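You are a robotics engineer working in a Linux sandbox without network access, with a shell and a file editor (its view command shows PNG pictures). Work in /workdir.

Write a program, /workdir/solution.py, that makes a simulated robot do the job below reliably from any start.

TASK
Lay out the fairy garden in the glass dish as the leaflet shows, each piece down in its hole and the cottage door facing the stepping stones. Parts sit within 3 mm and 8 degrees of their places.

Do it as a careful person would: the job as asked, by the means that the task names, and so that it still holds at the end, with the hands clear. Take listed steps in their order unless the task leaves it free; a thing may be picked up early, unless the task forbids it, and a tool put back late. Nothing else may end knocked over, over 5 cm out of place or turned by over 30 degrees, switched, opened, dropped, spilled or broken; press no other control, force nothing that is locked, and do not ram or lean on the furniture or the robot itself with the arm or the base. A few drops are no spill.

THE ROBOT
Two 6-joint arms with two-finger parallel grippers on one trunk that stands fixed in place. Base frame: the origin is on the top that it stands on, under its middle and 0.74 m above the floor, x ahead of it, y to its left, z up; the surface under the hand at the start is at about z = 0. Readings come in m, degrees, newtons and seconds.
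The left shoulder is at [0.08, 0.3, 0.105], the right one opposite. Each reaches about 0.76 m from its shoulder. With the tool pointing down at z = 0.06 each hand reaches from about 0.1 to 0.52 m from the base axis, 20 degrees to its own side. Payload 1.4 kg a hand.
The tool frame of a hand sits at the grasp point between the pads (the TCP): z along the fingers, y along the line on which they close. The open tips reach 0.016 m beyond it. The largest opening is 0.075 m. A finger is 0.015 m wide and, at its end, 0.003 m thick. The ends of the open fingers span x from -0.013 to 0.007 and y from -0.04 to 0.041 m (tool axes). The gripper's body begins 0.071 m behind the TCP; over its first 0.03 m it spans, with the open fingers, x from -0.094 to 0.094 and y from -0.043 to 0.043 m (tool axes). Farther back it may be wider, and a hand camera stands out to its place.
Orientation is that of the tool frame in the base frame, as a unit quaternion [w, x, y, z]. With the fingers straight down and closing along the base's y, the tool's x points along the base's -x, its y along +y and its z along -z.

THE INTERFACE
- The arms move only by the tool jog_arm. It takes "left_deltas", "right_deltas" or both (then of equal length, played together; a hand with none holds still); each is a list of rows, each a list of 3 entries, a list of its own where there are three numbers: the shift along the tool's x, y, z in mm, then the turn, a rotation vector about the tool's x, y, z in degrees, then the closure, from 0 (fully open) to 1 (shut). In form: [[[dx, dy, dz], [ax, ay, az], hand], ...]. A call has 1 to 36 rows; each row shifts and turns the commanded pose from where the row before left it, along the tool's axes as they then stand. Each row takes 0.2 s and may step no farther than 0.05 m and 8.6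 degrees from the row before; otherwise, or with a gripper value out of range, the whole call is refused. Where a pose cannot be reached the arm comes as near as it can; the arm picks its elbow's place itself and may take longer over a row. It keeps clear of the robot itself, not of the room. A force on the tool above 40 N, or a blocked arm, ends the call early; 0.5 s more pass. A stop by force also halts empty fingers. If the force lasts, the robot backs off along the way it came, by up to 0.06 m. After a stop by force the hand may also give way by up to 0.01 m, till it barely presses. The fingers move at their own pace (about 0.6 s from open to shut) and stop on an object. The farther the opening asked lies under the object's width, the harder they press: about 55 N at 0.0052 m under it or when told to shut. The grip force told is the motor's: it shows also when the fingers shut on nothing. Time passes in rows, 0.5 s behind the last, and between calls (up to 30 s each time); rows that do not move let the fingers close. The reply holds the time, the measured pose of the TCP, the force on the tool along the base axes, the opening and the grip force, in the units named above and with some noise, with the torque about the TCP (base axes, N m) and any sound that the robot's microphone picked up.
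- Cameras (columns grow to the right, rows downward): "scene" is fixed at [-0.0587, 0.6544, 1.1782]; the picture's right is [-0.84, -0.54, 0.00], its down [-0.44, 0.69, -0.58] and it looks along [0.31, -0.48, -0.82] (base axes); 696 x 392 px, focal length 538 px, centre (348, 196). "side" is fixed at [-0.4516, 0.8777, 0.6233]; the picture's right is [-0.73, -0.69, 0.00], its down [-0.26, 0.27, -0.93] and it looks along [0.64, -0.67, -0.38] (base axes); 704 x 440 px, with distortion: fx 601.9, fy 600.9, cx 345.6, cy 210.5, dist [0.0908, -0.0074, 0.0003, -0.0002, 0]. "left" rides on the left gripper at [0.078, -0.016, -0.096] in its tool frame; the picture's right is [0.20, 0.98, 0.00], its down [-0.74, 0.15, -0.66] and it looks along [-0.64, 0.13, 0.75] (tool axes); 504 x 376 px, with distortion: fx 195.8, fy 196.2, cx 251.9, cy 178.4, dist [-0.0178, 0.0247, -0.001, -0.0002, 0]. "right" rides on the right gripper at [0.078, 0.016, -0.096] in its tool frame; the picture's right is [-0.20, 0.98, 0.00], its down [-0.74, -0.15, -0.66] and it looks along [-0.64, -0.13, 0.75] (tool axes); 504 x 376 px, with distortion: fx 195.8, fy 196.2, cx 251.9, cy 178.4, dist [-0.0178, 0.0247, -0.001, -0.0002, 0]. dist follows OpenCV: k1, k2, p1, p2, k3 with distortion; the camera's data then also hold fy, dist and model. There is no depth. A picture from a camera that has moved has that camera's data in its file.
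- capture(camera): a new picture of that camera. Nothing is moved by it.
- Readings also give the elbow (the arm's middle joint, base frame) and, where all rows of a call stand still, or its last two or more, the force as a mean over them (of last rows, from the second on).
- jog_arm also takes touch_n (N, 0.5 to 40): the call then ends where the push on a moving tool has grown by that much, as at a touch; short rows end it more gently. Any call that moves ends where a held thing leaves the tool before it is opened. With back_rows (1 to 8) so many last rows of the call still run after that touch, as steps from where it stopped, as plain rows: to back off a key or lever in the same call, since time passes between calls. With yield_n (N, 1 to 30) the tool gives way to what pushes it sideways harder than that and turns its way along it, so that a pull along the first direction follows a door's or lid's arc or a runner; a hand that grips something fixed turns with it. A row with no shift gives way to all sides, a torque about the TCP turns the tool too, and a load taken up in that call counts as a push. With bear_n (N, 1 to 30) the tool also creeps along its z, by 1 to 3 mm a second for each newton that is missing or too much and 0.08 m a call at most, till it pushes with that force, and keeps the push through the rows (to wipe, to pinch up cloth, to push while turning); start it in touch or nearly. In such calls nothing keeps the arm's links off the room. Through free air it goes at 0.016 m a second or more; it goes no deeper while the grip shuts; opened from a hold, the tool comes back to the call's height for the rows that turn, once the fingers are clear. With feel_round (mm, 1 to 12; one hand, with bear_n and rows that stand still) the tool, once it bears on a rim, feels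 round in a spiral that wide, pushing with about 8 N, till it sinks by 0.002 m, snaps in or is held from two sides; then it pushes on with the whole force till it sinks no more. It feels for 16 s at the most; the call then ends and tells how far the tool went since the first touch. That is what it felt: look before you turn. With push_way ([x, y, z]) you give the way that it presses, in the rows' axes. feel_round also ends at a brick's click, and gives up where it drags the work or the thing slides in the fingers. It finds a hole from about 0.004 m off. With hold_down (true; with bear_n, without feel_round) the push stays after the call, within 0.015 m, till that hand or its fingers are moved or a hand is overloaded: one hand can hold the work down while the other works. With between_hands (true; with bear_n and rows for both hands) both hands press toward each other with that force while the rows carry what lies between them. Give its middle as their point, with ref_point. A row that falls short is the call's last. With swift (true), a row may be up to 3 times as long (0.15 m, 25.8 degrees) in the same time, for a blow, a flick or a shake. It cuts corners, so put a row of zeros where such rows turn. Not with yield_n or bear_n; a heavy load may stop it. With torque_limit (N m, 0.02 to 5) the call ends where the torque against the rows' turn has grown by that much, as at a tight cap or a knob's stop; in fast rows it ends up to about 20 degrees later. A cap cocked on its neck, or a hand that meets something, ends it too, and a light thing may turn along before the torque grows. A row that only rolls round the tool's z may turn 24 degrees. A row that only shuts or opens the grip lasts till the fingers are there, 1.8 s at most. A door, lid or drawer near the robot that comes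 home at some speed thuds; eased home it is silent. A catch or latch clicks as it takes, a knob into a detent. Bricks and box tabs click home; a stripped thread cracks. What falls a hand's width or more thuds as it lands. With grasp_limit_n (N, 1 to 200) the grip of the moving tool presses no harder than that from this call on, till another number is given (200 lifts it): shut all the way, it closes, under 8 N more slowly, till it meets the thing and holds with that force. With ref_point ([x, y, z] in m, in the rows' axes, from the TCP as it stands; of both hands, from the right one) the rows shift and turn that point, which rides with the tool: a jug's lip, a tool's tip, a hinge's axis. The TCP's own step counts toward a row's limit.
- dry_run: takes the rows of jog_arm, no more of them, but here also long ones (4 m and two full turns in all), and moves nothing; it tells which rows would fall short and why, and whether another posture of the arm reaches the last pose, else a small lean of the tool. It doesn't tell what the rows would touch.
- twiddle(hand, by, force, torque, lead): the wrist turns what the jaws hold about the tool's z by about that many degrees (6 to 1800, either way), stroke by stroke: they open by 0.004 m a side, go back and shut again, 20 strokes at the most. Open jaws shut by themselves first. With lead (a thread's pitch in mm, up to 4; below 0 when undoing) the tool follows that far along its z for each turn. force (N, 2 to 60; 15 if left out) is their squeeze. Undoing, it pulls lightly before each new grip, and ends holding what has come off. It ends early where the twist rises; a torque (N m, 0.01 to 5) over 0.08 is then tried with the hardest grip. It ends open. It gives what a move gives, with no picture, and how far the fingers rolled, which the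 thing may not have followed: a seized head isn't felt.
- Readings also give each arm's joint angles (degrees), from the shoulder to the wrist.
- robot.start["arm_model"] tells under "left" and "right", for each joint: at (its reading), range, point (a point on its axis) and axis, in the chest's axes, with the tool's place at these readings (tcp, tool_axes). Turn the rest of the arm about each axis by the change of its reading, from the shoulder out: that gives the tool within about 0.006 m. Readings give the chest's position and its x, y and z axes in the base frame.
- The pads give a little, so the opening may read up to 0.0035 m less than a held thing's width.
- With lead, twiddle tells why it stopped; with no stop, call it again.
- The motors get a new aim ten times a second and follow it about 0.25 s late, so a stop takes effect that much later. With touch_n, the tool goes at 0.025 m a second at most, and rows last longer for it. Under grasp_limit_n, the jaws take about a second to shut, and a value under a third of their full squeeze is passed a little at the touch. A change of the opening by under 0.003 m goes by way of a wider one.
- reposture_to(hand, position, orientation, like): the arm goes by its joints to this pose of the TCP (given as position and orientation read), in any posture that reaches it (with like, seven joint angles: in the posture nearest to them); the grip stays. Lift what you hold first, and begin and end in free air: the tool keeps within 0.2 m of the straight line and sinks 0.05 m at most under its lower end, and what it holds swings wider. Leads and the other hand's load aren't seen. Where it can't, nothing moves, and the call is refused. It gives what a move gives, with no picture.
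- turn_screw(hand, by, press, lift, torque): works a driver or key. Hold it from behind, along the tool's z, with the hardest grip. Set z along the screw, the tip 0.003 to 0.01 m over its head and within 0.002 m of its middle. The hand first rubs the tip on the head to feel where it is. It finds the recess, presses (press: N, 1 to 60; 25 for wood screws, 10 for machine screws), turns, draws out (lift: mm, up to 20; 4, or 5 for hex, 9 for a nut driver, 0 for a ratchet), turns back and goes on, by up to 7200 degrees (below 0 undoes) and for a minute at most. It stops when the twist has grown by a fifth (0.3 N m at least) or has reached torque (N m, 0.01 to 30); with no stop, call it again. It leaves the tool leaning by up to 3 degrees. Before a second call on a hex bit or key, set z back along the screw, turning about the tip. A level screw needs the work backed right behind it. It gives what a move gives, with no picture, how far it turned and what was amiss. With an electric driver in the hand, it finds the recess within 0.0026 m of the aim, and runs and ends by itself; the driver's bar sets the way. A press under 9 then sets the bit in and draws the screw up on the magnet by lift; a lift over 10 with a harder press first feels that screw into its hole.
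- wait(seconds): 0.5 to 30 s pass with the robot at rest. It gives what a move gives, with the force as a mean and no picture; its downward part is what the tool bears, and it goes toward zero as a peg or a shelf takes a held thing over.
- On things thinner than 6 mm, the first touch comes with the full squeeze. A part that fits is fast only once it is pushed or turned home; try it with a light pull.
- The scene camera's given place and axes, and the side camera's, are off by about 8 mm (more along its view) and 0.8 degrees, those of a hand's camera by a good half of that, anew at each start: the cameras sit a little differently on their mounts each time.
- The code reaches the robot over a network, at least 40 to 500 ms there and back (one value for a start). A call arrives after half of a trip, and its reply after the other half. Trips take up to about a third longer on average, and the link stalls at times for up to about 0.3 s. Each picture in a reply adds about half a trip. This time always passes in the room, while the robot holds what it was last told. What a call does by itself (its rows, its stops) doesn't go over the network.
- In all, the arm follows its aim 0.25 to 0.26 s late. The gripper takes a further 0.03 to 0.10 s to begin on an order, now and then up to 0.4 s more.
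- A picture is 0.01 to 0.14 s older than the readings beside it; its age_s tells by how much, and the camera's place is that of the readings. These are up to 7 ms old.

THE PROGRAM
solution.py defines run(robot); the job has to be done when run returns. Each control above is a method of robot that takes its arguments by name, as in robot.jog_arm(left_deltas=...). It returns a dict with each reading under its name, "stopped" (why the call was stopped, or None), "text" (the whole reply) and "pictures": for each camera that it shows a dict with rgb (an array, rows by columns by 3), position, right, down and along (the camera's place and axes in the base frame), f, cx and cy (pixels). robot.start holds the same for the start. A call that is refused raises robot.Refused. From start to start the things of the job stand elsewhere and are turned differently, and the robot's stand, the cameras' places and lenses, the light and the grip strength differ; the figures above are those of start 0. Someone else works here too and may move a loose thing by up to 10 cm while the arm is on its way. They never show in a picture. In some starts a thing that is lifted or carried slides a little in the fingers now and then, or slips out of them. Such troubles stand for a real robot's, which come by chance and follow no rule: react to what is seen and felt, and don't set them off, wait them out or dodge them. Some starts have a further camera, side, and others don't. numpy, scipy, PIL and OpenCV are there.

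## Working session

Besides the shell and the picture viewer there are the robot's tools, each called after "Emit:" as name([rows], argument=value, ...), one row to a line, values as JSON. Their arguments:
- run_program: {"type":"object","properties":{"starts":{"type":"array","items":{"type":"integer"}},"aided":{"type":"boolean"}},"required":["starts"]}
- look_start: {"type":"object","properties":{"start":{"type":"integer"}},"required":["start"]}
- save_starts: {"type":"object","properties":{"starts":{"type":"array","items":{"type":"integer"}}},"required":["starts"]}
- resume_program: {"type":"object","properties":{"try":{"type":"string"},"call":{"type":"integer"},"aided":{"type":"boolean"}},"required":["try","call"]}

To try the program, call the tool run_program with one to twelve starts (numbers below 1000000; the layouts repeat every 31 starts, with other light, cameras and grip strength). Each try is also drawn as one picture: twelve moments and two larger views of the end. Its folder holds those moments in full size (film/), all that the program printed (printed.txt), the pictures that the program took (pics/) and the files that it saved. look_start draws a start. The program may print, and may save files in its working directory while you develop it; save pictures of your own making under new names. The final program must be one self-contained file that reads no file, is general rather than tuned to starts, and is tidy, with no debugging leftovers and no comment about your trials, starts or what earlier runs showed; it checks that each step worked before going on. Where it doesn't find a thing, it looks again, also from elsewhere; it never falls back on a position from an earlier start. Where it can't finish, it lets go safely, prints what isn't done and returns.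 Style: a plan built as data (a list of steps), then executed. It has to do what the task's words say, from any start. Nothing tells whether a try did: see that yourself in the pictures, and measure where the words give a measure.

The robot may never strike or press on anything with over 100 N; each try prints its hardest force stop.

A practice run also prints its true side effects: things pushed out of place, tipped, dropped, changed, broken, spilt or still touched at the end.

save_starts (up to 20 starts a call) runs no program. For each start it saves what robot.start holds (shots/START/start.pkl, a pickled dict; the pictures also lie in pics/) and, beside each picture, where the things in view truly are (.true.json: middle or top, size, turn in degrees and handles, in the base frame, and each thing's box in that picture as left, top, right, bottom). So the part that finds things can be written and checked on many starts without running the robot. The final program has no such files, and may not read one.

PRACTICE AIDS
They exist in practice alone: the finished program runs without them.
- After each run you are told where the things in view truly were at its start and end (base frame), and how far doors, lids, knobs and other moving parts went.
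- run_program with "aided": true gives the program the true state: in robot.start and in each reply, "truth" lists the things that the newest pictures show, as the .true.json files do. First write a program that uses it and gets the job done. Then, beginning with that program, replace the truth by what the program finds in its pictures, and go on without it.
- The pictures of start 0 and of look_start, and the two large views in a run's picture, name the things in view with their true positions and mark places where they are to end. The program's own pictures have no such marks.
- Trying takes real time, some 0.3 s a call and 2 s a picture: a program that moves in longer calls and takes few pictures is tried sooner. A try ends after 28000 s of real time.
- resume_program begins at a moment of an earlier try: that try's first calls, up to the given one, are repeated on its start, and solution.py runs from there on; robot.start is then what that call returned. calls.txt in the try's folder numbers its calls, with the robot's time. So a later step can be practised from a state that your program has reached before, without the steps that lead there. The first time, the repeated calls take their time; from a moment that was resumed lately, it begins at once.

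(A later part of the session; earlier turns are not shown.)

```bash
cd /workdir; cat src/p6*.py src/p7*.py
```

```text
# ----------------------------------------------------------------------------- obstacles

class Terrain:
    """The height of whatever stands on the table, widened by a series of margins."""

    CELL = 2 * MM
    MARGINS = (0, 1, 2, 4, 7, 10, 14)  # in cells
    CLUTTER_HEIGHT = 0.128
    WALL = 0.68

    def __init__(self, world, without=None):
        heights = np.kron(world.clutter * np.float32(self.CLUTTER_HEIGHT), np.ones((2, 2), np.float32))
        x, y = np.indices(heights.shape) * self.CELL + TABLE[0, 0, :2, None, None]
        heights[np.hypot(x - 0.06, abs(y) - 0.3) < 0.045] = 0.1
        heights[np.hypot(x, y) < 0.05] = 0.09
        heights[(np.hypot(x + 0.02, y) < 0.04) | (x > self.WALL)] = 1
        for thing in world.things:
            for solid in thing.shape.solids if thing.ever_seen and not thing.held and thing is not without else ():
                self.stamp(heights, solid, thing.pose, x, y)
        for solid in GLASS_RIM if world.dish.ever_seen else ():
            self.stamp(heights, solid, world.dish.pose, x, y)
        kernels = [cv2.getStructuringElement(form, (3, 3)) for form in (cv2.MORPH_RECT, cv2.MORPH_CROSS)]
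        maps = [heights]
        for margin in range(1, self.MARGINS[-1] + 1):
            heights = cv2.dilate(heights, kernels[margin % 2])
            maps += [heights] * (margin in self.MARGINS)
        self.maps = np.stack(maps, -1)

    def stamp(self, heights, solid, pose, x, y):
        cells = cell_of(apply(pose, solid.corners), self.CELL)
        area = tuple(slice(max(low, 0), max(high + 1, 0)) for low, high in zip(cells.min(0), cells.max(0)))
        a, b, c, d = (solid.planes @ inverse(pose)).T
        c = np.where(abs(c) < 1e-6, 1e-6, c)
        limits = (0.5 * MM - a * x[area][..., None] - b * y[area][..., None] - d) / c
        top, bottom = limits[..., c > 0].min(-1), limits[..., c < 0].max(-1)
        heights[area] = np.where(top > bottom, np.maximum(heights[area], top), heights[area])

    def room(self, points, bulk):
        """How many margins a cloud of points clears; bulky points (1, 2) need wider ones."""
        cells = np.clip(cell_of(points, self.CELL), 0, np.array(self.maps.shape[:2]) - 1)
        headroom = np.array([0.5, 4, 9])[bulk] * MM
        free = self.maps[cells[..., 0], cells[..., 1]] < (points[..., Z] - headroom)[..., None]
        return (free.sum(-1) - bulk).min(-1)


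@lru_cache
def gripper_cloud(side, opening):
    """Points on the outside of a gripper and its camera, and the bulk of each."""
    levels = np.r_[16:-12:-4, -14:-67:-10]
    front, back, inner, outer = (np.interp(-levels, -FINGER[:, 0], column) for column in FINGER.T[1:])
    fingers = np.vstack([np.c_[x, sign * (y + opening / 2), levels] for sign in (1, -1)
                         for x in (front + 1, (front + back) / 2, back) for y in (inner, outer)])
    half = max(50, opening / 2 + 26)
    body = grid(np.linspace(-94, 6, 5), np.linspace(-half, half, 6), [-68, -110])
    wrist = np.vstack([ring(radius, z, x=-44, count=10) for radius, z in ((38, -135), (52, -166), (52, -200))])
    camera = grid([35, 62, 94], np.array([0, 32]) * (-1 if side == "left" else 1), [-82, -112])
    points = np.vstack([fingers, body, wrist, camera])
    return points * MM, np.digitize(-points[:, Z], (12, 60))


# ---------------------------------------------------------------------------------- hands

class Setback(Exception):
    """A part of a step did not work; the step may be tried again."""


CAMERA_MOUNT = np.array([[0.20220, -0.73864, -0.64306, 0.0781], [0.97934, 0.15251, 0.13277, -0.016],
                         [0.0, -0.65662, 0.75422, -0.0967], [0, 0, 0, 1]])
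WIDE_OPEN = 75 * MM


def camera_pose(data):
    pose = shift(data["position"])
    pose[:3, :3] = Rotation.from_matrix(np.array([data["right"], data["down"], data["along"]]).T).as_matrix()
    return pose


class Hand:
    """One arm. It tracks the pose it was last told (`aim`) and closes the loop on its readings."""

    ROW_SHIFT, ROW_TURN, ROWS = 40 * MM, 8 * DEG, 36
    # Friction stops a joint short of its aim: by about LEAD, when it comes in from the side of RUN_UP.
    RUN_UP = np.array([1.2, -1.8, -2, 2.4, 2.6, 1.2]) * DEG
    LEAD = np.array([-0.3, 0.42, 0.45, -0.58, -0.53, -0.33]) * DEG

    def __init__(self, robot, world, side):
        self.robot, self.world, self.side = robot, world, side
        self.mirror = 1 if side == "left" else -1
        self.mount = np.diag([1, self.mirror, 1, 1]) @ CAMERA_MOUNT @ np.diag([self.mirror, 1, 1, 1])
        self.tool = Tool(world.belief, side)
        self.camera = Frame(world.belief, self.tool, self.mount, spread(0.3, 0.3, 3.7, 4.3))
        self.load, self.grip, self.lead = None, 0.0, self.LEAD
        self.read(robot.start)
        self.aim, self.opening = self.joints, self.width

    @property
    def pose(self):
        self.tool.assume(self.joints)
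        return self.tool.pose

    def read(self, reply):
        pose = shift(np.array(reply[self.side + "_position"]) - SHOULDER[self.side])
        pose[:3, :3] = Rotation.from_quat(np.roll(reply[self.side + "_orientation"], -1)).as_matrix()
        self.joints = joint_angles(pose)
        self.width = reply[self.side + "_gripper_width"]
        self.force = np.array(reply[self.side + "_contact_force"])  # DEV
        self.tool.assume(self.joints)

    def look(self):
        data = self.robot.capture(camera=self.side)["pictures"][self.side]
        self.joints = joint_angles(shift(-SHOULDER[self.side]) @ camera_pose(data) @ inverse(self.mount))
        return Picture(data, self.camera, self.joints, fingers_shape(round(self.width / MM)))

    def see_fingers(self, picture):
        """Learn from the fingers' outline how the camera sits on the hand."""
        picture.refresh()
        jacobian, doubt = self.world.belief.relation(self.tool, self.camera)
        fit = picture.match(picture.fingers, self.tool.pose, doubt)
        if fit and fit.score > 0.45:
            self.world.belief.correct(jacobian, *tempered(fit, picture, picture.fingers))

    # --- commands

    def rows(self, waypoints):
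        """Rows that take the joints through the waypoints, and the joints after each row."""
        path = [self.aim]
        for goal in waypoints:
            for count in itertools.count(1):
                joints = np.linspace(path[-1], goal, count + 1)
                poses = link_poses(joints)[-1]
                steps = change(poses[:-1], poses[1:])
                if length(steps[:, 3:]).max() < self.ROW_SHIFT and length(steps[:, :3]).max() < self.ROW_TURN:
                    break
            path += list(joints[1:])
        poses = link_poses(np.array(path))[-1]
        steps = change(np.eye(4), inverse(poses[:-1]) @ poses[1:])
        closure = float(np.clip(1 - self.opening / WIDE_OPEN, 0, 1))
        return [[(step[3:] / MM).tolist(), (step[:3] / DEG).tolist(), closure] for step in steps], path[1:]

    def drive(self, *waypoints):
        if not np.isfinite(waypoints).all():
            raise Setback("a pose is out of reach")
        rows, path = self.rows(np.clip(waypoints, JOINT_LOW + 0.3 * DEG, JOINT_HIGH - 0.3 * DEG))
        for first in range(0, len(rows), self.ROWS):
            batch = slice(first, first + self.ROWS)
            try:
                reply = self.robot.jog_arm(**{self.side + "_deltas": rows[batch]})
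            except self.robot.Refused as refusal:
                raise Setback(f"a move of the {self.side} arm was refused: {refusal}") from refusal
            self.read(reply)
            self.aim = path[batch][-1]
            slipped = self.load and self.width < max(0.3 * self.grip, 1.5 * MM)
            trouble = f"the {self.load.name} slipped out" if slipped else reply["stopped"] or "it fell short"
            if slipped:
                self.lose_load()
            if slipped or reply["stopped"] or abs(self.aim - self.joints).max() > 8 * DEG:
                log("STOPPED", reply["stopped"], (self.aim - self.joints) / DEG, self.width / MM, origin(self.pose) / MM, self.force)  # DEV
                self.regain()
                raise Setback(f"the {self.side} arm stopped: {trouble}")

    def lose_load(self):
        """Note that the held piece has fallen, to somewhere under the hand."""
        below = origin(self.pose) * (1, 1, 0)
        self.load.put(shift(below + UP * self.world.support(below[None], self.load)), np.zeros(6))
        self.load.known = False
        self.load = None

    def regain(self):
        """After a stop, make the pose that the arm has the pose that it is told."""
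        pose = shift(SHOULDER[self.side]) @ link_poses(self.joints)[-1]
        self.aim = self.joints
        try:
            orientation = np.roll(Rotation.from_matrix(pose[:3, :3]).as_quat(), 1)
            self.read(self.robot.reposture_to(hand=self.side, position=origin(pose).tolist(),
                                              orientation=orientation.tolist()))
        except self.robot.Refused as refusal:
            print(f"The {self.side} arm stays as it stopped: {refusal}")

    def jaws(self, opening):
        if abs(min(opening, WIDE_OPEN) - self.opening) > 0.5 * MM:
            self.opening = min(opening, WIDE_OPEN)
            self.drive(self.aim)

    # --- long moves

    def room(self, joints, terrain, opening=None, laden=True):
        """How many of the terrain's margins the hand clears at these joints; 0 or less if it can't be there."""
        opening = self.width if opening is None else opening
        points, bulk = gripper_cloud(self.side, round(opening / MM))
        if self.load and laden:
            corners = apply(self.load.local, self.load.shape.edges.point[::4])
            points, bulk = np.vstack([points, corners]), np.r_[bulk, np.ones(len(corners), int)]
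        room = np.zeros(len(joints), int)
        possible = joint_room(joints) > 2 * DEG
        if possible.any():
            links = link_poses(joints[possible])
            own = apply(links[-1], points[::3])
            clear = np.ones(len(own), bool)
            shoulder, elbow = origin(links[1]), origin(links[2])
            for start, end, radius in ((shoulder * 0 - 0.1 * UP, shoulder, 0.058), (shoulder, elbow, 0.045)):
                axis, offset = (end - start)[:, None], own - start[:, None]
                part = np.clip((offset * axis).sum(-1) / (axis * axis).sum(-1), 0, 1)
                clear &= length(offset - part[..., None] * axis).min(1) > radius
            cloud = apply(self.tool.pose_at(joints[possible]), points)
            clear &= length(cloud[..., :2] - SHOULDER[self.side][:2] * (1, -1)).min(1) > 0.08
            room[possible] = clear * terrain.room(cloud, bulk)
        return room

    def stance(self, swing, radius, height, tilt, roll=0, lean=0):
        """Joints for a pose given round the shoulder, in degrees and metres; outwards is positive."""
        pose = (turn(Z, self.mirror * swing * DEG) @ shift((radius, 0, height - SHOULDER[self.side][Z]))
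                @ turn(Y, -tilt * DEG) @ turn(X, lean * DEG) @ turn(Z, self.mirror * roll * DEG) @ turn(Y, np.pi))
        return joint_angles(pose)

    def vantage(self, point, bearing, distance, terrain):
        """Joints from which the camera sees a point past the fingers, from about that side, and their cost."""
        veer, slant, farther, roll = grid((0, -25, 25, -50, 50, -90, 90, -135, 135, 180), (50, 38, 26, 12),
                                          (0, 0.03, 0.06, 0.1, 0.15), np.arange(0, 360, 30)).T
        poses = (shift(point) @ turn(Z, bearing + veer * DEG) @ turn(Y, slant * DEG) @ shift(np.outer(distance + farther, UP))
                 @ turn(Z, roll * DEG) @ turn(Y, 197 * DEG) @ shift(-origin(self.mount)))
        joints = self.tool.joints_for(poses)
        costs = ((veer / 35) ** 2 + ((slant - 38) / 14) ** 2 + farther / 0.03 - 4 * (-1 - poses[:, Z, Z])
                 + 0.3 * abs(joints - self.joints).max(1))
        usable = np.flatnonzero((joint_room(joints) > 5 * DEG) & (joints[:, 2] > 40 * DEG) & (poses[:, Z, 3] > 0.11))
        usable = usable[np.argsort(costs[usable])[:300]]
        usable = usable[self.room(joints[usable], terrain) >= 5]
        usable = usable[self.room(self.tool.joints_for(raised(poses[usable], -15 * MM)), terrain) >= 4]
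        return (costs[usable[0]], joints[usable[0]]) if len(usable) else (np.inf, None)

    def aloft(self, joints, height, radius=None):
        """Joints above a pose, with the hand tipped outwards no more than that height needs."""
        pose = self.tool.pose_at(joints)
        out = (origin(pose) - SHOULDER[self.side]) * (1, 1, 0)
        move = max(height - pose[Z, 3], 0) * UP + (unit(out) * radius - out if radius else 0)
        tips = np.outer(np.arange(0, 70, 4) * DEG, np.cross(unit(out), UP))
        options = self.tool.joints_for(nudged(pose, np.c_[tips, np.tile(move, (len(tips), 1))]))
        options[:, 5] = np.clip(options[:, 5], JOINT_LOW[5] + 4 * DEG, JOINT_HIGH[5] - 4 * DEG)
        return options[np.argmax(joint_room(options) > 3 * DEG)]

    def travel(self, goal, terrain, opening=None):
        """Go to these joints by the lowest way that keeps well clear of everything, and set the jaws on the way."""
        way = self.way_to(goal, terrain, max(opening or 0, self.width))
        if opening and len(way) > 1 and self.pose[Z, 3] < 0.11:
            self.drive(way.pop(0))
        self.opening = opening or self.opening
        self.drive(*np.repeat(way, 2, 0))

    def way_to(self, goal, terrain, opening):
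        start, end = origin(self.pose), origin(self.tool.pose_at(goal))
        ways = [[goal]] if min(start[Z], end[Z]) > 0.115 or length((end - start)[:2]) < 0.03 else []
        ways += [[self.aloft(self.joints, height, radius), self.aloft(goal, height, radius), goal]
                 for radius in (None, 0.3) for height in (0.105, 0.13, 0.155, 0.18, 0.21, 0.25)]
        rated = []
        for way in ways:
            if np.isfinite(way).all():
                joints = np.vstack([np.linspace(a, b, 2 + int(abs(b - a).max() / (2 * DEG)))
                                    for a, b in itertools.pairwise([self.joints, *way])])
                places = origin(link_poses(joints)[-1])
                away = np.minimum(length(places - places[0]), length(places - places[-1]))
                sagging = self.tool.joints_for(raised(self.tool.pose_at(joints), -np.minimum(0.3 * away, 14 * MM)))
                sagging = np.clip(sagging, JOINT_LOW + 2.1 * DEG, JOINT_HIGH - 2.1 * DEG)
                lack = np.minimum(2 + away / 0.03, 5).astype(int) - self.room(sagging, terrain, opening)
                rated.append((lack[away > 5 * MM].max(initial=0), len(rated), way))
                if rated[-1][0] <= 0 and self.can_follow(way):
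                    return way
        for lack, _, way in sorted(rated):
            if 0 < lack < 4 and self.can_follow(way):
                log("tight way", lack, _)  # DEV
                return way
        raise Setback(f"the {self.side} hand finds no free way")

    def can_follow(self, way):
        rows = self.rows(way)[0]
        if len(rows) > self.ROWS:
            poses = link_poses(np.vstack([np.linspace(a, b, 11) for a, b in itertools.pairwise([self.aim, *way])]))[-1]
            steps = change(np.eye(4), inverse(poses[:-1]) @ poses[1:])
            rows = [[(step[3:] / MM).tolist(), (step[:3] / DEG).tolist(), rows[0][2]] for step in steps]
        reply = self.robot.dry_run(**{self.side + "_deltas": rows})
        if f"{self.side} hand would fall short" in reply: log("DRY", reply["text"][:500])  # DEV
        return f"{self.side} hand would fall short" not in reply

    # --- short moves

    def swoop(self, pose, point):
        """Bring a point of the hand down on a pose with all joints in motion, so that each stops at its usual lead."""
        joints = self.tool.joints_for(pose)
        if joint_room(joints) < 0:
            raise Setback("a pose is out of reach")
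        places = apply(link_poses(joints + 1e-4 * np.eye(7, 6))[-1], point[None])[:, 0]
        slopes = (places[:6] - places[6]).T / 1e-4
        run_up = self.RUN_UP + np.linalg.pinv(slopes) @ (18 * MM * UP - slopes @ self.RUN_UP)
        self.drive(*(joints + self.lead + np.outer((1, 1, 0.66, 0.33, 0), run_up)))
        self.lead = (self.lead + np.clip(self.aim - self.joints, self.LEAD - 0.8 * DEG, self.LEAD + 0.8 * DEG)) / 2

    def hover(self, pose, point, tolerance):
        """Swoop until a point of the hand is plumb with its place at that pose."""
        for attempt in range(7):
            self.swoop(pose, point)
            miss = (apply(pose, point[None]) - apply(self.pose, point[None]))[0]
            if length(miss[:2]) < tolerance * (1 + 0.1 * attempt):
                break
        log("   hover", attempt, miss / MM, change(self.pose, pose)[:3] / DEG)  # DEV
        if length(miss[:2]) > 5 * MM:
            raise Setback(f"the {self.side} hand does not get to its place")

    def rise(self, height):
        """Aim straight up by that much, or down if it is negative."""
        steps = np.linspace(0, height, 2 + int(abs(height) / (8 * MM)))
        joints = self.tool.joints_for(raised(self.tool.pose_at(self.aim), steps))
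        joints = joints[np.isfinite(joints).all(1)]
        if len(joints) < 2:
            raise Setback("a pose is out of reach")
        self.drive(*(self.aim + joints[1:] - joints[0]))

    def sink(self, level, push):
        """Go down to that level, or until the aim is `push` lower than the hand gets; returns that lag."""
        lag = 0.0
        for _ in range(15):
            start = self.pose[Z, 3]
            if start < level + 0.8 * MM or lag > push - 0.5 * MM:
                break
            step = np.clip(0.8 * (start - level), 1.5 * MM, push + 2 * MM - lag)
            self.rise(-step)
            lag = max(lag + step - start + self.pose[Z, 3], 0)
        return lag

    def relax(self):
        """Stop pushing, without moving."""
        self.drive(self.joints + np.clip(self.aim - self.joints, -0.3 * DEG, 0.3 * DEG))
# -------------------------------------------------------------------------------- routes

PAD = np.array([-1, 0, 10]) * MM  # the point of the tool that pinches
TIPS = np.array([(6, 0, 17), (-7.5, 0, 17)]) * MM
PITCHES = np.arange(-140, 141, 5) * DEG
Grasp = namedtuple("Grasp", "cost pose hold width")
Route = namedtuple("Route", "cost hand pose width goal")
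# Where a piece is to go: its pose within `base` (None is the table), and how deep it sinks in there.
Goal = namedtuple("Goal", "name base local depth")


def goal_pose(goal):
    return goal.base.pose @ goal.local if goal.base else goal.local


def alike(kind, pose):
    """All poses in which a piece looks the same as in this one."""
    if kind.yaws:
        return pose @ turn(Z, np.array(kind.yaws) * DEG)
    return pose @ turn(Z, np.arctan2(pose[Z, Y], pose[Z, X]) + np.arange(0, 360, 12) * DEG)


def open_for(width):
    return min(width + 17 * MM, WIDE_OPEN)


def between_pads(local, hold):
    """A piece's pose in the hand once the pads have squared and centred it, if it was meant to be held as in `hold`."""
    across = local[:3, :3] @ hold[:3, Y]
    pinched = apply(local @ hold, PAD[None])[0]
    squared = nudged(np.eye(4), np.r_[np.cross(across, (0, 1, 0)), 0, 0, 0])
    return shift(pinched * (1, 0, 1)) @ squared @ shift(-pinched) @ local


def pose_costs(hand, poses, terrain, opening, rise):
    """How awkward each tool pose is, where the hand must also rise that far; infinite if it can't be."""
    flat = poses.reshape(-1, 4, 4)
    costs = np.full(len(flat), np.inf)
    keep = np.flatnonzero((flat[:, Z, Z] < -0.4) & (abs(flat[:, Z, Y]) < 0.3))
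    joints, above = (hand.tool.joints_for(raised(flat[keep], height)) for height in (0, rise))
    slack = np.minimum(joint_room(joints), joint_room(above)) / DEG
    usable = (slack > 2) & (np.fmin(joints[:, 2], above[:, 2]) > 32 * DEG)
    keep, joints, slack = keep[usable], joints[usable], slack[usable]
    room = np.clip(hand.room(joints, terrain, opening, laden=False), 0, 5)
    costs[keep] = (np.array([np.inf, 15, 5, 2, 0.6, 0])[room] + (np.arccos(-flat[keep, Z, Z].clip(-1, 1)) / (20 * DEG)) ** 2
                   + 0.15 * np.maximum(10 - slack, 0) + 2 * np.maximum(4 - slack, 0) + 0.1 * joints[:, 5] ** 2 + np.maximum(1.2 - joints[:, 2], 0))
    return costs.reshape(poses.shape[:-2])


def grasps(hand, piece, terrain):
    """The best way for a hand to take a piece, for each way of holding it."""
    stands = alike(piece.kind, piece.pose)
    stands = stands[np.argsort(abs(stands[:, Z, Y]))[:2]] if piece.tilt > 12 * DEG and not piece.kind.yaws else stands
    floor = apply(piece.pose, piece.shape.corners)[:, Z].min()
    for height, angle, width in piece.kind.grips:
        for flip in (0, 180) if len(piece.kind.yaws) == 1 else (0,):
            holds = shift(height * MM * UP) @ turn(Z, (angle + flip) * DEG) @ turn(Y, np.pi + PITCHES) @ shift(-PAD)
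            poses = stands[:, None] @ holds
            poses = raised(poses, np.maximum(floor + 1.2 * MM - apply(poses, TIPS)[..., Z].min(-1), 0))
            costs = pose_costs(hand, poses, terrain, open_for(width * MM), 30 * MM)
            for k, best in enumerate(costs.argmin(0)):
                if np.isfinite(costs[best, k]):
                    second_choice = 1.5 * (width > 10 * piece.kind.grips[0][2])
                    yield Grasp(costs[best, k] + second_choice, poses[best, k], inverse(stands[best]) @ poses[best, k], width * MM)


def releases(hand, kind, holds, width, goal, terrain):
    """For each hold, the tool poses that leave the piece at its goal, and their costs."""
    place = goal_pose(goal)
    poses = alike(kind, place)[:, None] @ holds
    rim = place[Z, 3] + goal.depth
    short = np.maximum(rim + 2 * MM - apply(poses, TIPS)[..., Z].min(-1), 0)
    costs = pose_costs(hand, raised(poses, short), terrain, width + 10 * MM, goal.depth + 12 * MM)
    return poses, np.where(short < max(goal.depth - 2 * MM, 1.5 * MM), 1.5 * costs + 0.2 * short / MM, np.inf)


def direct_routes(hands, piece, goals, terrain):
    """The cheapest way to take a piece to each goal in one grasp."""
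    best = [Route(np.inf, None, None, None, goal) for goal in goals]
    for hand in hands:
        for width, group in itertools.groupby(grasps(hand, piece, terrain), key=lambda grasp: grasp.width):
            group = Grasp(*map(np.array, zip(*group)))
            for k, goal in enumerate(goals):
                costs = group.cost + releases(hand, piece.kind, group.hold, width, goal, terrain)[1].min(0)
                if costs.min() < best[k].cost:
                    best[k] = Route(costs.min(), hand, group.pose[costs.argmin()], width, goal)
    return best


def free_places(piece, terrain):
    """Free places on the table where a piece can be stood between two grasps."""
    spots = grid(np.arange(0.12, 0.45, 0.02), np.arange(-0.45, 0.7, 0.02), [0])
    around = np.vstack([ring(piece.shape.radius * part, 3 * MM, count=10) for part in (0.4, 1)])
    spots = spots[terrain.room(spots[:, None] + around, np.zeros(len(around), int)) >= 4]
    chosen = []
    for wanted in ((0.22, 0, 0), (0.32, 0, 0), (0.14, 0, 0), (0.25, 0.1, 0), (0.25, -0.1, 0), (0.2, 0.16, 0),
                   (0.2, -0.16, 0), (0.32, 0.3, 0), (0.32, -0.3, 0), (0.22, 0.5, 0), piece.centre):
        if len(spots):
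            chosen.append(spots[length(spots - wanted).argmin()])
            spots = spots[length(spots - chosen[-1]) > 0.04]
    yaws = np.arange(0, 360 / len(piece.kind.yaws), 45) if piece.kind.yaws else [0]
    return [Goal(None, None, shift(spot) @ turn(Z, yaw * DEG), 0.0) for spot in chosen for yaw in yaws]


Imagined = namedtuple("Imagined", "kind shape pose tilt")


def plan_route(hands, piece, goal, terrain, stopovers):
    """The first leg of the best way to a goal: straight there, or to a stopover for a new grasp."""
    regrasp = 7.0
    best, = direct_routes(hands, piece, [goal], terrain)
    if best.cost > regrasp + 1:
        for first in sorted(direct_routes(hands, piece, stopovers(piece), terrain), key=lambda route: route.cost):
            if first.cost + regrasp >= best.cost:
                break
            second, = direct_routes(hands, Imagined(piece.kind, piece.shape, goal_pose(first.goal), 0), [goal], terrain)
            rest = min(second.cost, 40 + 100 * length(origin(goal_pose(first.goal)) - (0.25, 0, 0)))
            best = min(best, first._replace(cost=first.cost + regrasp + rest), key=lambda route: route.cost)
    if not np.isfinite(best.cost):
        raise Setback(f"no hand can take the {piece.name} where it lies")
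    return best
```

```bash
cd /workdir; cat src/p8*.py src/p9*.py; cat dev/devtail.py dev/build.py
```

```text
# --------------------------------------------------------------------------------- skills

# Stances (swing, radius, height, tilt, roll) high above everything, from which a hand sees its side.
SURVEY = ((0, 0.2, 0.165, 2, 0), (60, 0.2, 0.165, 2, 15), (75, 0.32, 0.21, 17, -15), (40, 0.3, 0.2, 12, 70),
          (30, 0.33, 0.21, 17, 10), (0, 0.33, 0.2, 15, -10), (-35, 0.33, 0.21, 17, 10), (-40, 0.3, 0.2, 12, -70),
          (-70, 0.3, 0.2, 12, -10), (-65, 0.2, 0.165, 2, 15))
PARKED = (25, 0.22, 0.24, 20, 0)


# Where a piece is offered to its hole, one try after the other, in units of the hole's play.
OFFERS = np.vstack([np.zeros((3, 3)), ring(1.1, 0, count=3), -ring(1.1, 0, count=3), ring(2.1, 0, count=9)])


class Gardener:
    """Carries out the steps of a plan with both hands."""

    def __init__(self, robot, plan):
        self.robot, self.plan = robot, plan
        self.world = World([step.piece for step in plan])
        self.hands = [Hand(robot, self.world, side) for side in SHOULDER]
        self.cameras = {name: Frame(self.world.belief, None, camera_pose(data), spread(0.5, 0.5, 7, 7))
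                        for name, data in robot.start["pictures"].items() if name not in SHOULDER}
        self.surveys = 0

    def terrain(self, without=None):
        return Terrain(self.world, without)

    def park(self, busy=None):
        for hand in self.hands:
            parked = hand.stance(*PARKED)
            if hand is not busy and abs(hand.aim - parked).max() > DEG:
                hand.travel(parked, self.terrain())

    # --- looking

    def overview(self):
        return [Picture(self.robot.capture(camera=name)["pictures"][name], camera) for name, camera in self.cameras.items()]

    def survey(self):
        """Look over the whole table, from other stances each time."""
        for hand in self.hands:
            hand.drive(hand.aloft(hand.joints, 0.17), hand.stance(*PARKED))
        pictures = self.overview()
        variation = np.array([8, 0, 0, 0, 20]) * np.sin(2 * self.surveys)
        self.surveys += 1
        for hand in self.hands:
            for stance in SURVEY:
                hand.drive(*[hand.stance(*(stance + variation))] * 2)
                pictures.append(hand.look())
                hand.see_fingers(pictures[-1])
            hand.drive(hand.stance(*PARKED))
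        self.world.take_stock(pictures, FOUND)
        self.world.map_clutter(pictures)

    def view(self, point, bearing, distance, hands):
        """A picture of a point from about that side, by whichever hand gets there best."""
        terrain = self.terrain()
        (cost, joints), hand = min(((hand.vantage(point, bearing, distance, terrain), hand) for hand in hands),
                                   key=lambda option: option[0][0])
        if not np.isfinite(cost):
            raise Setback("there is no room for a look")
        self.park(hand)
        hand.travel(joints, terrain)
        return hand.look()

    def missing(self):
        return [thing for thing in (self.world.dish, *self.world.pieces) if not thing.known]

    def search(self, thing):
        """Look for a thing round its last place, and then everywhere."""
        print(f"Looking for the {thing.name}.")
        if thing.ever_seen:
            place = thing.centre
            pictures = [self.view(place, bearing * DEG, 0.24, self.hands) for bearing in (180, 90, 270, 0)]
            self.park()
            self.world.take_stock(pictures + self.overview(), SURE)
        if not thing.known and self.surveys < 8:
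            self.survey()
        log("  searched", thing.name, thing.known, versus(thing))  # DEV
        if not thing.known:
            raise Setback(f"the {thing.name} is nowhere to be seen")

    # --- taking

    @staticmethod
    def above(hand, pose, heights):
        """Joints straight above a pose, at the first of the heights that is within reach."""
        options = hand.tool.joints_for(raised(pose, np.array(heights)))
        return options[np.argmax(np.minimum(joint_room(options), 3 * DEG))]

    def sight(self, hand, piece):
        """Look at the piece that the hand is about to take, and at its neighbours."""
        picture, before = hand.look(), piece.pose
        score = self.world.observe(picture, piece)
        log("  sight", piece.name, score, change(before, piece.pose) / spread(1, 1, 1, 1), versus(piece))  # DEV
        if (score or 0) < FOUND:
            piece.known = False
            piece.false_leads.append(piece.centre)
            raise Setback(f"the {piece.name} is not where it was")
        self.world.check_facing(picture, piece)
        self.world.review(picture, piece.centre, [piece])
        if not near(before, piece.pose, 9 * MM, 12 * DEG):
            raise Setback(f"the {piece.name} stands otherwise than it seemed")

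    def fetch(self, piece, route):
        hand, hold = route.hand, inverse(piece.pose) @ route.pose
        self.park(hand)
        hand.travel(self.above(hand, route.pose, (0.065, 0.05, 0.04, 0.03)), self.terrain(), open_for(route.width))
        self.sight(hand, piece)
        hand.hover(raised(piece.pose @ hold, 20 * MM), PAD, 3 * MM)
        self.sight(hand, piece)
        hand.hover(raised(piece.pose @ hold, 7 * MM), PAD, 1.2 * MM)
        level = (piece.pose @ hold)[Z, 3]
        hand.sink(level, 8 * MM)
        log("   down", change(hand.pose, piece.pose @ hold) / spread(1, 1, 1, 1), versus(piece))  # DEV
        if hand.pose[Z, 3] > level + 4 * MM:
            raise Setback(f"something keeps the hand from getting down to the {piece.name}")
        hand.jaws(0)
        if not max(route.width - 6 * MM, 1.5 * MM) < hand.width < route.width + 4 * MM:
            log("   width", hand.width / MM)  # DEV
            hand.jaws(open_for(route.width))
            piece.known = False
            raise Setback(f"the fingers did not close on the {piece.name}")
        piece.put(between_pads(inverse(hand.pose) @ piece.pose, hold), piece.freedom * 0, hand.tool)
        piece.loosen(np.array([1 * DEG, 2 * DEG, 0.7 * DEG * bool(piece.kind.yaws), 1 * MM, 0.6 * MM, 0.8 * MM]))
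        hand.load, hand.grip = piece, hand.width
        log("   held", hand.width / MM, change(inverse(hold), piece.local) / spread(1, 1, 1, 1), versus(piece))  # DEV
        hand.rise(34 * MM)

    # --- placing

    def watch(self, hand, piece, goal):
        """Look at a held piece and at what it is to go into."""
        picture = hand.look()
        before = piece.local  # DEV
        piece.loosen(0.1 * piece.freedom)
        held = self.world.observe(picture, piece)
        self.world.check_facing(picture, piece)
        base = self.world.observe(picture, goal.base) if goal.base else None
        if goal.base in self.world.pieces:
            self.world.observe(picture, self.world.dish, still=True, weight=0.3)
        self.world.review(picture, piece.centre, [piece, goal.base])
        log("  watch", np.array([held, base], float) * 100, change(before, piece.local) / spread(1, 1, 1, 1), versus(piece, goal.base))  # DEV
        if base is not None and base < MISSING:
            goal.base.known = False
            raise Setback(f"the {goal.base.name} is not where it was")

    def bring(self, hand, piece, goal):
        """Carry a held piece over its goal; returns the goal, turned the way that suits the hand."""
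        for _ in range(3):
            terrain = self.terrain()
            poses, costs = releases(hand, piece.kind, inverse(piece.local)[None], hand.width, goal, terrain)
            if not np.isfinite(costs.min()):
                raise Setback(f"the {piece.name} can't be set down the way it is held")
            planned = poses[costs.argmin(), 0]
            goal = goal._replace(local=goal.local @ inverse(goal_pose(goal)) @ planned @ piece.local)
            hand.travel(self.above(hand, raised(planned, goal.depth), (0.03, 0.022, 0.016, 0.012)), terrain)
            self.watch(hand, piece, goal)
            if near(planned, goal_pose(goal) @ inverse(piece.local), 8 * MM, 5 * DEG):
                return goal
        raise Setback(f"the {piece.name} keeps shifting in the fingers")

    def insert(self, hand, piece, goal):
        """Offer a held piece to its hole until it sinks in, and push it home; returns the goal as it was met."""
        def target(height):
            return shift(offer + (goal.depth + height) * UP) @ goal_pose(goal) @ inverse(piece.local)

        play = 1.1 * MM if piece.name == "chimney" else 2 * MM
        landings = [0.0]
        goal = self.bring(hand, piece, goal)
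        for count, offer in enumerate(OFFERS * play):
            if count < 3 or count % 2:
                planned = target(6 * MM)
                hand.hover(planned, origin(piece.local), 3 * MM)
                self.watch(hand, piece, goal)
                if not near(planned, target(6 * MM), 8 * MM, 5 * DEG):
                    goal = self.bring(hand, piece, goal)
            hand.hover(target(4 * MM), origin(piece.local), 0.45 * play)
            rim, surface = target(0)[Z, 3], np.median(landings)
            reach = min(goal.depth, apply(target(-goal.depth), TIPS)[:, Z].min() - goal_pose(goal)[Z, 3])
            for _ in range(2):
                hand.sink(rim - goal.depth - 12 * MM, 8 * MM)
                sunk = rim + surface - hand.pose[Z, 3]
                log("   landed", count, "%.1f of %.1f" % (sunk / MM, reach / MM), change(piece.pose, goal_pose(goal)) / spread(1, 1, 1, 1), hand.force, versus(piece, goal.base))  # DEV
                if goal.depth == 0 or sunk > max(0.6 * reach, 2 * MM):
                    return goal
                if sunk < 2.5 * MM:
                    break
            landings.append(hand.pose[Z, 3] - rim)
            hand.rise(14 * MM + max(sunk, 0))
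        raise Setback(f"the {piece.name} does not go into its hole")

    def let_go(self, hand):
        hand.relax()
        terrain = self.terrain()
        openings = [min(hand.width + extra * MM, WIDE_OPEN) for extra in (24, 16, 10, 6)]
        rooms = [min(hand.room(hand.joints[None], terrain, opening, laden=False)[0], 3) for opening in openings]
        hand.load = None
        hand.jaws(openings[np.argmax(rooms)])

    def verify(self, hand, piece):
        """Look from two sides at a piece that the hand has set down."""
        scores = []
        for first in (True, False):
            side = origin(hand.camera.pose) - piece.centre
            side = np.cross(side, UP) * np.sign(np.cross(side, UP) @ -self.world.dish.pose[:3, Y])
            picture = hand.look() if first else self.view(piece.centre, np.arctan2(side[Y], side[X]), 0.17, [hand])
            self.world.observe(picture, self.world.dish)
            scores.append(self.world.observe(picture, piece) or 0)
            self.world.check_facing(picture, piece)
            log("  verify", scores[-1], piece.home, change(piece.seat.local, piece.local) / spread(1, 1, 1, 1) if piece.seat else "", versus(piece, piece.parent))  # DEV
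            if not piece.seat:
                break
        if np.mean(scores) < FOUND:
            piece.known = False

    def deliver(self, hand, goal):
        piece = hand.load
        try:
            goal = self.insert(hand, piece, goal)
            self.let_go(hand)
        finally:
            # Whether let go or slipped out, a piece that left the hand over its goal is first sought there.
            if not hand.load and length((piece.centre - origin(goal_pose(goal)))[:2]) < 0.015:
                known = piece.known
                doubt = spread(1, 1.2, 0.8, 0.8) if goal.name else IN_SLOT if goal.base else spread(0.05, 3, 1.5, 0.1)
                piece.put(goal.local, doubt, goal.base, goal if goal.name else None)
                piece.known = known
        hand.rise(45 * MM)
        self.verify(hand, piece)

    def stopovers(self, piece):
        """Places where a piece can wait for a new grasp."""
        slots = [Goal(None, self.world.holder, slot, 9 * MM) for slot in HOLDER_SLOTS
                 if piece.name == "fence" and self.world.holder.known and not self.world.taken(piece, self.world.holder.pose @ slot)]
        return slots or free_places(piece, self.terrain(piece))

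    def put_aside(self, hand):
        piece, terrain = hand.load, self.terrain()

        def cost(goal):
            costs = releases(hand, piece.kind, inverse(piece.local)[None], hand.width, goal, terrain)[1]
            return costs.min() + 10 * length(origin(goal_pose(goal)) - piece.centre)

        self.deliver(hand, min(self.stopovers(piece), key=cost))

    # --- steps

    def goal_of(self, step):
        if step.seat in HOLES:
            x, y, depth = HOLES[step.seat][:3]
            return Goal(step.seat, self.world.dish, shift(np.array([x, y, SOIL - depth]) * MM), depth * MM)
        name, height, depth = MOUNTS[step.seat]
        base = next(piece for piece in self.world.pieces if piece.name == name)
        return Goal(step.seat, base, shift(height * MM * UP), depth * MM)

    def piece_for(self, step):
        """The piece that a step is about; of twins, the one on the same side as the step's hole."""
        pieces = [piece for piece in self.world.pieces if piece.name == step.piece]
        seated = {piece.seat.name: piece for piece in pieces if piece.seat}
        if step.seat in seated:
            return seated[step.seat]
        loose = sorted((piece for piece in pieces if not piece.seat), key=lambda piece: piece.centre[Y])
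        steps = sorted((other for other in self.plan if other.piece == step.piece and other.seat not in seated),
                       key=lambda other: goal_pose(self.goal_of(other))[Y, 3])
        return loose[steps.index(step)]

    def done(self, step):
        return self.piece_for(step).home

    def advance(self, piece, goal):
        """Take a piece one leg of the way to its goal."""
        for hand in self.hands:
            if hand.load:
                self.put_aside(hand)
        for thing in self.missing():
            if not thing.known and (thing in (piece, goal.base) or self.surveys < 3):
                self.search(thing)
        if piece.home:
            return
        route = plan_route(self.hands, piece, goal, self.terrain(piece), self.stopovers)
        log("ROUTE", piece.name, route.hand.side, "cost %.1f tilt %.0f" % (route.cost, np.arccos(-route.pose[2, 2] * .99999) / DEG), route.goal.name, route.hand.tool.joints_for(route.pose) / DEG)  # DEV
        self.fetch(piece, route)
        self.deliver(route.hand, route.goal)

    def place(self, step):
        piece, goal = self.piece_for(step), self.goal_of(step)
        for _ in range(10):
            if piece.home or goal.base in self.world.pieces and goal.base.known and not goal.base.home:
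                return
            try:
                self.advance(piece, goal)
            except Setback as setback:
                print(f"Setback with the {step.piece}: {setback}.")

    def inspect(self):
        """Look at the whole garden from several sides."""
        dish, seen = self.world.dish, set()
        for x, y, bearing in ((-60, -20, 215), (-50, 10, 150), (0, -10, 270), (60, -20, 325), (50, 10, 30)):
            point = apply(dish.pose, np.array([[x, y, SOIL + 15]]) * MM)[0]
            picture = self.view(point, np.arctan2(dish.pose[Y, X], dish.pose[X, X]) + bearing * DEG, 0.19, self.hands)
            self.world.observe(picture, dish)
            for piece in self.world.pieces:
                if piece.seat and length(piece.centre - point) < 0.1 and (self.world.observe(picture, piece) or 0) >= FOUND:
                    seen.add(piece)
        for piece in self.world.pieces:
            if piece.seat:
                piece.known = piece in seen
                log("  inspect", piece.name, piece.home, change(piece.seat.local, piece.local) / spread(1, 1, 1, 1), versus(piece, piece.parent))  # DEV
# ----------------------------------------------------------------------------------- plan

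Step = namedtuple("Step", "piece seat")
PLAN = [
    Step("pond", "pond"),
    Step("stone", "door stone"),
    Step("stone", "gate stone"),
    Step("cottage", "cottage"),
    Step("roof", "cottage top"),
    Step("chimney", "roof peg"),
    Step("yellow toadstool", "right toadstool"),
    Step("red toadstool", "left toadstool"),
    Step("red toadstool", "front toadstool"),
    Step("fern", "left fern"),
    Step("fern", "right fern"),
    Step("moss", "moss"),
    Step("fence", "left fence"),
    Step("fence", "right fence"),
]


def run(robot):
    gardener = Gardener(robot, PLAN)
    gardener.survey()
    work(gardener)


def work(gardener):
    for _ in range(3):
        for step in PLAN:
            gardener.place(step)
        try:
            gardener.inspect()
        except Setback as setback:
            print(f"Setback in the last look: {setback}.")
        if all(map(gardener.done, PLAN)):
            break
    gardener.park()
    for step in PLAN:
        if not gardener.done(step):
            print(f"Not done: the {step.piece} is not in its place ({step.seat}).")
import sys,time,traceback,pickle,os,json;sys.path.insert(0,'/workdir/dev')
np.set_printoptions(precision=1,suppress=True,linewidth=200,floatmode='fixed')
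cv2.setNumThreads(1)
_R=[None]
_TN={'pond':'toy pond','stone':'stepping stone','cottage':'toy cottage','roof':'cottage roof','chimney':'chimney pot','fern':'button fern','moss':'moss plug','fence':'picket fence','dish':'planting dish','holder':'ornament holder'}
def log(*a): print(getattr(_R[0],'n',''),*[f'{x:.2f}' if isinstance(x,float) else x for x in a])
def versus(th,base=None):
    tr=getattr(_R[0],'__dict__',{}).get('truth') or []
    def true(t):
        c=[u for u in tr if u['name']==_TN.get(t.name,t.name)]
        return min(c,key=lambda u:length(t.centre-u['centre'])) if c else None
    u=true(th);b=true(base) if isinstance(base,Thing) else None
    if not u: return ''
    e=th.centre-u['centre']-((base.centre-b['centre'])*(1,1,0) if b else 0)
    return f"| err {e/MM} tilt {th.tilt/DEG:.0f}/{u['tilt']} foot {u['foot_top_z'][0]}"
class _P(pickle.Pickler):
    def persistent_id(s,o):
        if o is _R[0]: return ('robot',)
        if isinstance(o,type) and globals().get(o.__name__) is o: return ('cls',o.__name__)
        for n,k in KINDS.items():
            if o is k: return ('kind',n)
            if o is k.shape: return ('shape',n)
        if isinstance(o,Shape): return ('shape','dish')
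class _U(pickle.Unpickler):
    def persistent_load(s,p): return _R[0] if p[0]=='robot' else globals()[p[1]] if p[0]=='cls' else KINDS[p[1]] if p[0]=='kind' else KINDS[p[1]].shape
_adv=Gardener.advance
def _advance(self,*a):
    if os.path.exists('tape.pkl') and hasattr(_R[0],'_f') and '_f' in _R[0].__dict__:
        os.makedirs('snap',exist_ok=True)
        with open(f'snap/{_R[0].n}.pkl','wb') as f: _P(f).dump(self)
    return _adv(self,*a)
Gardener.advance=_advance
_run=run
def run(robot):
    from rec import Rec
    so=sys.stdout;sys.stdout=open('out.txt','w',buffering=1);_R[0]=Rec(robot);t=time.time()
    import shutil,resource;shutil.copy('/workdir/tmp/built.py','used.py')
    try:
        if robot.start.get('time',1)>0:
            r,n=open('/workdir/tmp/resume.txt').read().split();_R[0].n=int(n)
            work(_U(open(f'/workdir/runs/{r}/snap/{n}.pkl','rb')).load())
        else: _run(_R[0])
        if robot.start.get('truth') or 'truth' in _R[0].__dict__: _R[0].capture(camera='scene')
    except Exception: traceback.print_exc(file=sys.stdout);print('CRASH',file=so)
    print('real',round(time.time()-t),'cpu',round(time.process_time()),'MB',resource.getrusage(0).ru_maxrss//1000);sys.stdout=so
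import glob,sys
s='\n\n'.join(open(f).read() for f in sorted(glob.glob('/workdir/src/p*.py')))
dev=s+'\n\n'+open('/workdir/dev/devtail.py').read()
open('/workdir/tmp/built.py','w').write(dev)
if 'only' not in sys.argv: open('/workdir/solution.py','w').write(''.join(l for l in s.splitlines(True) if '# DEV' not in l) if 'final' in sys.argv else dev)
```

```bash
cd /workdir/dev; ls; for f in ed.py rec.py sm.py lg ds.py dump.py feas.py sv.py q4.py; do echo "--- $f"; cat $f; done; ls ../runs | tail -30; df -h /workdir | tail -1
```

```text
__pycache__
ba.py
ba2.py
ba3.py
base.py
build.py
cal.py
cal2.py
ck.py
core.py
cu.py
devtail.py
dims.py
ds.py
dump.py
ed.py
feas.py
fing.py
fr.py
fr2.py
geo.py
k0.py
kc.py
kc2.py
kc3.py
kin.py
lay.py
lg
mont.py
o1.py
o2.py
q1.py
q2.py
q3.py
q4.py
q5.py
rec.py
sm.py
sv.py
t1.py
t2.py
truth.py
vis.py
--- ed.py
def sub(f,a,b,n=1):
    f=find(f);s=open(f).read();assert a in s,(f,a);assert n==0 or s.count(a)==1,('many',a);open(f,'w').write(s.replace(a,b))
def between(f,a,b,new):
    f=find(f);s=open(f).read();i=s.index(a);j=s.index(b,i+1) if b else len(s);open(f,'w').write(s[:i]+new+s[j:])
def find(f):
    import glob
    return f if '/' in f else glob.glob(f'/workdir/src/{f}_*.py')[0]
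--- rec.py
import pickle,sys,time
class Rec:
    def __init__(s,robot):
        s._r=robot;s.start=robot.start;s.Refused=robot.Refused;s._f=open('tape.pkl','wb');s.n=0
        pickle.dump(('start',{},dict(robot.start)),s._f)
    def __getattr__(s,name):
        def call(**kw):
            s.n+=1
            try: r=getattr(s._r,name)(**kw)
            except s.Refused as e:
                pickle.dump((name,kw,'refused '+str(e)),s._f);s._f.flush();raise
            pickle.dump((name,kw,dict(r)),s._f);s._f.flush();s.last=r
            if r.get('truth'): s.truth=r['truth']
            return r
        return call
def tape(run):
    import glob
    d=run if run.startswith('/') else sorted(glob.glob(f'/workdir/runs/*{run}'))[-1]
    with open(d+'/tape.pkl','rb') as f:
        while True:
            try: yield pickle.load(f)
            except Exception: return
class End(BaseException): pass
class Replay:
    class Refused(Exception): pass
    def __init__(s,run,stop=None): s._t=tape(run);s.start=next(s._t)[2];s.n=0;s.stop=stop;s.truth=s.start.get('truth')
    def __getattr__(s,name):
        def call(**kw):
            s.n+=1
            if s.stop and s.n>s.stop: raise End('stop')
            try: n,k,r=next(s._t)
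            except StopIteration: raise End('tape over')
            if n!=name: raise End(f'diverged at {s.n}: {name} vs {n}')
            if isinstance(r,str): raise s.Refused(r)
            if r.get('truth'): s.truth=r['truth']
            s.last=r
            return r
        return call
--- sm.py
import sys,glob,re
for run in sys.argv[1:]:
  for d in sorted(glob.glob(f'/workdir/runs/{run}*')):
    print('==',d.split('/')[-1]);last=None;n=0;call=''
    out=[];seen={}
    for l in open(d+'/out.txt'):
        m=re.match(r'(\d+) ',l)
        if m: call=m[1]
        if m and not re.search('STOPPED|gone|width|searched',l): continue
        key=re.sub(r'^\d+ +','',l.strip())[:170]
        k2=re.sub(r'[-\d. ]+','',key)
        if k2 in seen: seen[k2].append(call)
        else: seen[k2]=[call];out.append((key,seen[k2]))
    for k,c in out: print(' ',','.join(c[:5])+(f'..x{len(c)}' if len(c)>5 else ''),k.replace('Setback with the ','! '))
--- lg
#!/bin/bash
# lg RUN from to [grep -v pattern]
awk -v a=$2 -v b=$3 '{if($1~/^[0-9]+$/)n=$1; if(n>=a&&n<=b)print}' /workdir/runs/$1/out.txt | uniq | grep -Ev "${4:-^$}" | sed -E 's/ +/ /g; s/\[ /[/g; s/-0\.0 /0 /g; s/([[ ])0\.0/\10/g' | cut -c1-${5:-170}
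--- ds.py
from core import *
from sv import TN
class Cam:
    def __init__(s,p): s.pose=p
def pic(d):
    p=Picture(d['data'],Cam(d['cam']));p.blockers=[(fingers_shape(round(d['width']/MM)),d['tool'])];p.joints=0;return p
def data(*runs):
    for f in sorted(glob.glob('/workdir/tmp/ds_*.pkl')):
        if not runs or any(r in f for r in runs): yield from pickle.load(open(f,'rb'))
def seated(d,name):
    "true poses of seated pieces, tied to the believed dish"
    D=d['things'][0][1];td=[u for u in d['truth'] if u['name']=='planting dish']
    for n,T,k,seat,held in d['things']:
        if name in n and seat in HOLES and td:
            c=[u for u in d['truth'] if u['name']==TN.get(n,n)]
            if not c: continue
            u=min(c,key=lambda u:length(origin(T)[:2]-u['centre'][:2]))
            if u['tilt'] or abs(u['foot_top_z'][0]-(SOIL-HOLES[seat][2])*MM)>.0006 or length(origin(T)[:2]-u['centre'][:2])>.02: continue
            P=T.copy();P[:3,:3]=D[:3,:3];P[:3,3]=origin(D)+(np.array(u['centre'])-td[0]['centre'])*(1,1,0)+u['foot_top_z'][0]*UP
            yield n,P,T
def block(d,T): return [(KINDS[n].shape,P) for n,P,k,_,_ in d['things'] if k and P is not T]
--- dump.py
import sys,types,pickle,io,contextlib;sys.path.insert(0,'/workdir/dev')
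from rec import *
for run in sys.argv[1:]:
    stop=None
    if ':' in run: run,stop=run.split(':');stop=int(stop)
    m=types.ModuleType('used');exec(compile(open(f'/workdir/runs/{run}/used.py').read(),'used','exec'),m.__dict__)
    R=Replay(run,stop);m._R[0]=R;out=[];pend=[]
    look,drive=m.Hand.look,m.Hand.drive
    def flush():
        for h,p,d in pend:
            p.refresh();d.update(cam=p.pose.copy(),tool=h.tool.pose.copy(),things=[(t.name,t.pose.copy(),t.known,t.seat.name if t.seat else None,t.held) for t in h.world.things]);out.append(d)
        pend.clear()
    def L(s):
        flush();p=look(s)
        if s.world.dish.known: pend.append((s,p,dict(run=run,call=R.n,data=R.last['pictures'][s.side],side=s.side,width=s.width,truth=R.last.get('truth'))))
        return p
    def D(s,*a,**k): flush();return drive(s,*a,**k)
    m.Hand.look,m.Hand.drive=L,D
    try:
        with contextlib.redirect_stdout(io.StringIO()): m._run(R)
    except (End,Exception) as e: print(run,repr(e))
    pickle.dump(out,open(f'/workdir/tmp/ds_{run}.pkl','wb'));print(run,len(out))
--- feas.py
from sv import *
from truth import truth
class R: pass
SE=[('pond','pond'),('stone','door stone'),('stone','gate stone'),('cottage','cottage'),('roof',0),('chimney',1),('yellow toadstool','right toadstool'),('red toadstool','left toadstool'),('red toadstool','front toadstool'),('fern','left fern'),('fern','right fern'),('moss','moss'),('fence','left fence'),('fence','right fence')]
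for s in map(int,sys.argv[1:]):
    r=R();r.start=pickle.load(open(f'/workdir/shots/{s}/start.pkl','rb'));W=World(NAMES);H=[Hand(r,W,h) for h in SHOULDER];tr=truth(s);t0=time.time()
    F=[t for t in tr if t['name']=='picket fence']
    for th in W.things:
        c=[u for u in tr if u['name']==TN.get(th.name,th.name)]
        if c: u=c[0];tr.remove(u);T=shift(u['centre'])@turn(Z,u['yaw']*DEG)@turn(Y,u['tilt']*DEG)@shift(-th.shape.centre);th.put(raised(T,u['foot_top_z'][0]-apply(T,th.shape.corners)[:,2].min()),np.zeros(6))
    if len(F)==2:
        a,b=sorted([np.array(f['centre']) for f in F],key=lambda c:-c[1]);d=unit(b-a);W.holder.put(shift((a-.05*d)*(1,1,0))@turn(Z,np.arctan2(d[1],d[0])),np.zeros(6))
    g=[t for t in tr if t['name']=='glass tube'];o=[];done={}
    if g: c=g[0]['centre'];W.leaflets[0].put(shift([c[0]+.103,c[1]+.497,0]),np.zeros(6));W.clutter|=(abs(TABLE[...,0]-c[0])<.035)&(TABLE[...,1]<c[1]+.025)
    for n,seat in SE:
        goal=Goal(seat,W.dish,shift(np.r_[HOLES[seat][:2],SOIL-HOLES[seat][2]]*MM),HOLES[seat][2]*MM) if seat in HOLES else Goal(n,done[('cottage','roof')[seat]],shift([0,0,(.033,.03)[seat]]),(.009,.011)[seat])
        ps=[p for p in W.pieces if p.name==n and p.known and not p.seat]
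        if not ps: o.append(n[:3]+'?');continue
        p=ps[0];txt=n[:3]+':'
        for k in range(4):
            try: ro=plan_route(H,p,goal,Terrain(W,p))
            except Setback: txt+='FAIL';break
            txt+=f"{ro.hand.side[0]}{np.arccos(-ro.pose[2,2]*.99999)/DEG:.0f}({ro.cost:.0f})";p.local=goal_pose(ro.goal)
            if ro.goal is goal: break
        p.local=goal_pose(goal);p.seat=1;done[n]=p
        if k or 'FAIL' in txt or ro.cost>5: o.append(txt)
    print(s,round(time.time()-t0),'s',' '.join(o),flush=True)
--- sv.py
from core import *
from rec import tape
NAMES=['pond','stone','stone','cottage','roof','chimney','yellow toadstool','red toadstool','red toadstool','fern','fern','moss','fence','fence']
TN={'pond':'toy pond','stone':'stepping stone','cottage':'toy cottage','roof':'cottage roof','chimney':'chimney pot','fern':'button fern','moss':'moss plug','fence':'picket fence','dish':'planting dish','holder':'ornament holder','leaflet':'fairy garden leaflet'}
def load(run):
    W=World(NAMES);B=W.belief;T={h:Tool(B,h) for h in SHOULDER};C={h:Frame(B,T[h],mount(h),spread(.3,.3,4,4)) for h in T};P=[];tr=[]
    for n,k,r in tape(run):
        tr+=r.get('truth',[])
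        if n=='capture':
            h=k['camera'];p=r['pictures'][h]
            P.append(Picture(p,C[h],joint_angles(shift(-SHOULDER[h])@camT(p)@inverse(mount(h))),fingers_shape(75)) if h in T else Picture(p,Frame(B,None,camT(p),spread(.5,.5,7,7))))
    for h in T:
        for p in [p for p in P if p.camera is C[h]][:3]:
            p.refresh();A,S=B.relation(T[h],C[h]);f=p.match(p.fingers,T[h].pose,S);B.correct(A,*tempered(f,p,p.fingers))
    return W,P,tr
if __name__=='__main__':
  for run in sys.argv[1:]:
    t=time.time();W,P,tr=load(run);W.take_stock(P);W.map_clutter(P);o=[]
    for th in W.things:
        c=[u for u in tr if u['name']==TN.get(th.name,th.name)]
        if not th.known: o.append(th.name+' LOST')
        elif c: u=min(c,key=lambda u:length(th.centre-u['centre']));o.append(f"{th.name[:5]} {((th.centre-u['centre'])*1000).round().astype(int)}"+(f" y{(np.arctan2(th.pose[1,0],th.pose[0,0])/DEG-u['yaw']+90)%360-90:.0f}" if th.kind.yaws else '')+(f" t{th.tilt/DEG:.0f}/{u['tilt']}" if u['tilt'] or th.tilt>.1 else ''))
    print(run,round(time.time()-t),'s',' | '.join(o))
--- q4.py
import sys;sys.path.insert(0,'/workdir/dev')
from rec import tape
from mont import mont
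import numpy as np
run=sys.argv[1];want=list(map(int,sys.argv[2].split(',')));crop=tuple(map(int,sys.argv[3].split(','))) if len(sys.argv)>3 else None;sc=float(sys.argv[4]) if len(sys.argv)>4 else 1
ims=[];lab=[]
for i,(n,k,r) in enumerate(tape(run)):
    if i in want and not isinstance(r,str):
        for c,p in r.get('pictures',{}).items():
            im=np.ascontiguousarray(p['rgb'][...,::-1]);ims.append(im[::-1,::-1].copy() if c in('left','right') else im);lab.append(i)
    if i>max(want): break
mont(ims,'/workdir/tmp/a.png',int(sys.argv[5]) if len(sys.argv)>5 else 3,sc,crop,lab)
003_start0
004_start16
004_start2
004_start33
005_start33
005_start5
005_start7
006_start33
007_start16
008_start16
009_start16
010_start1
010_start15
010_start19
010_start21
010_start23
010_start30
011_start3
012_start3
013_start3
014_start3
015_start3
016_start0
016_start2
016_start3
016_start4
016_start5
016_start7
/dev/vda        252G  4.2G   77G   6% /
```

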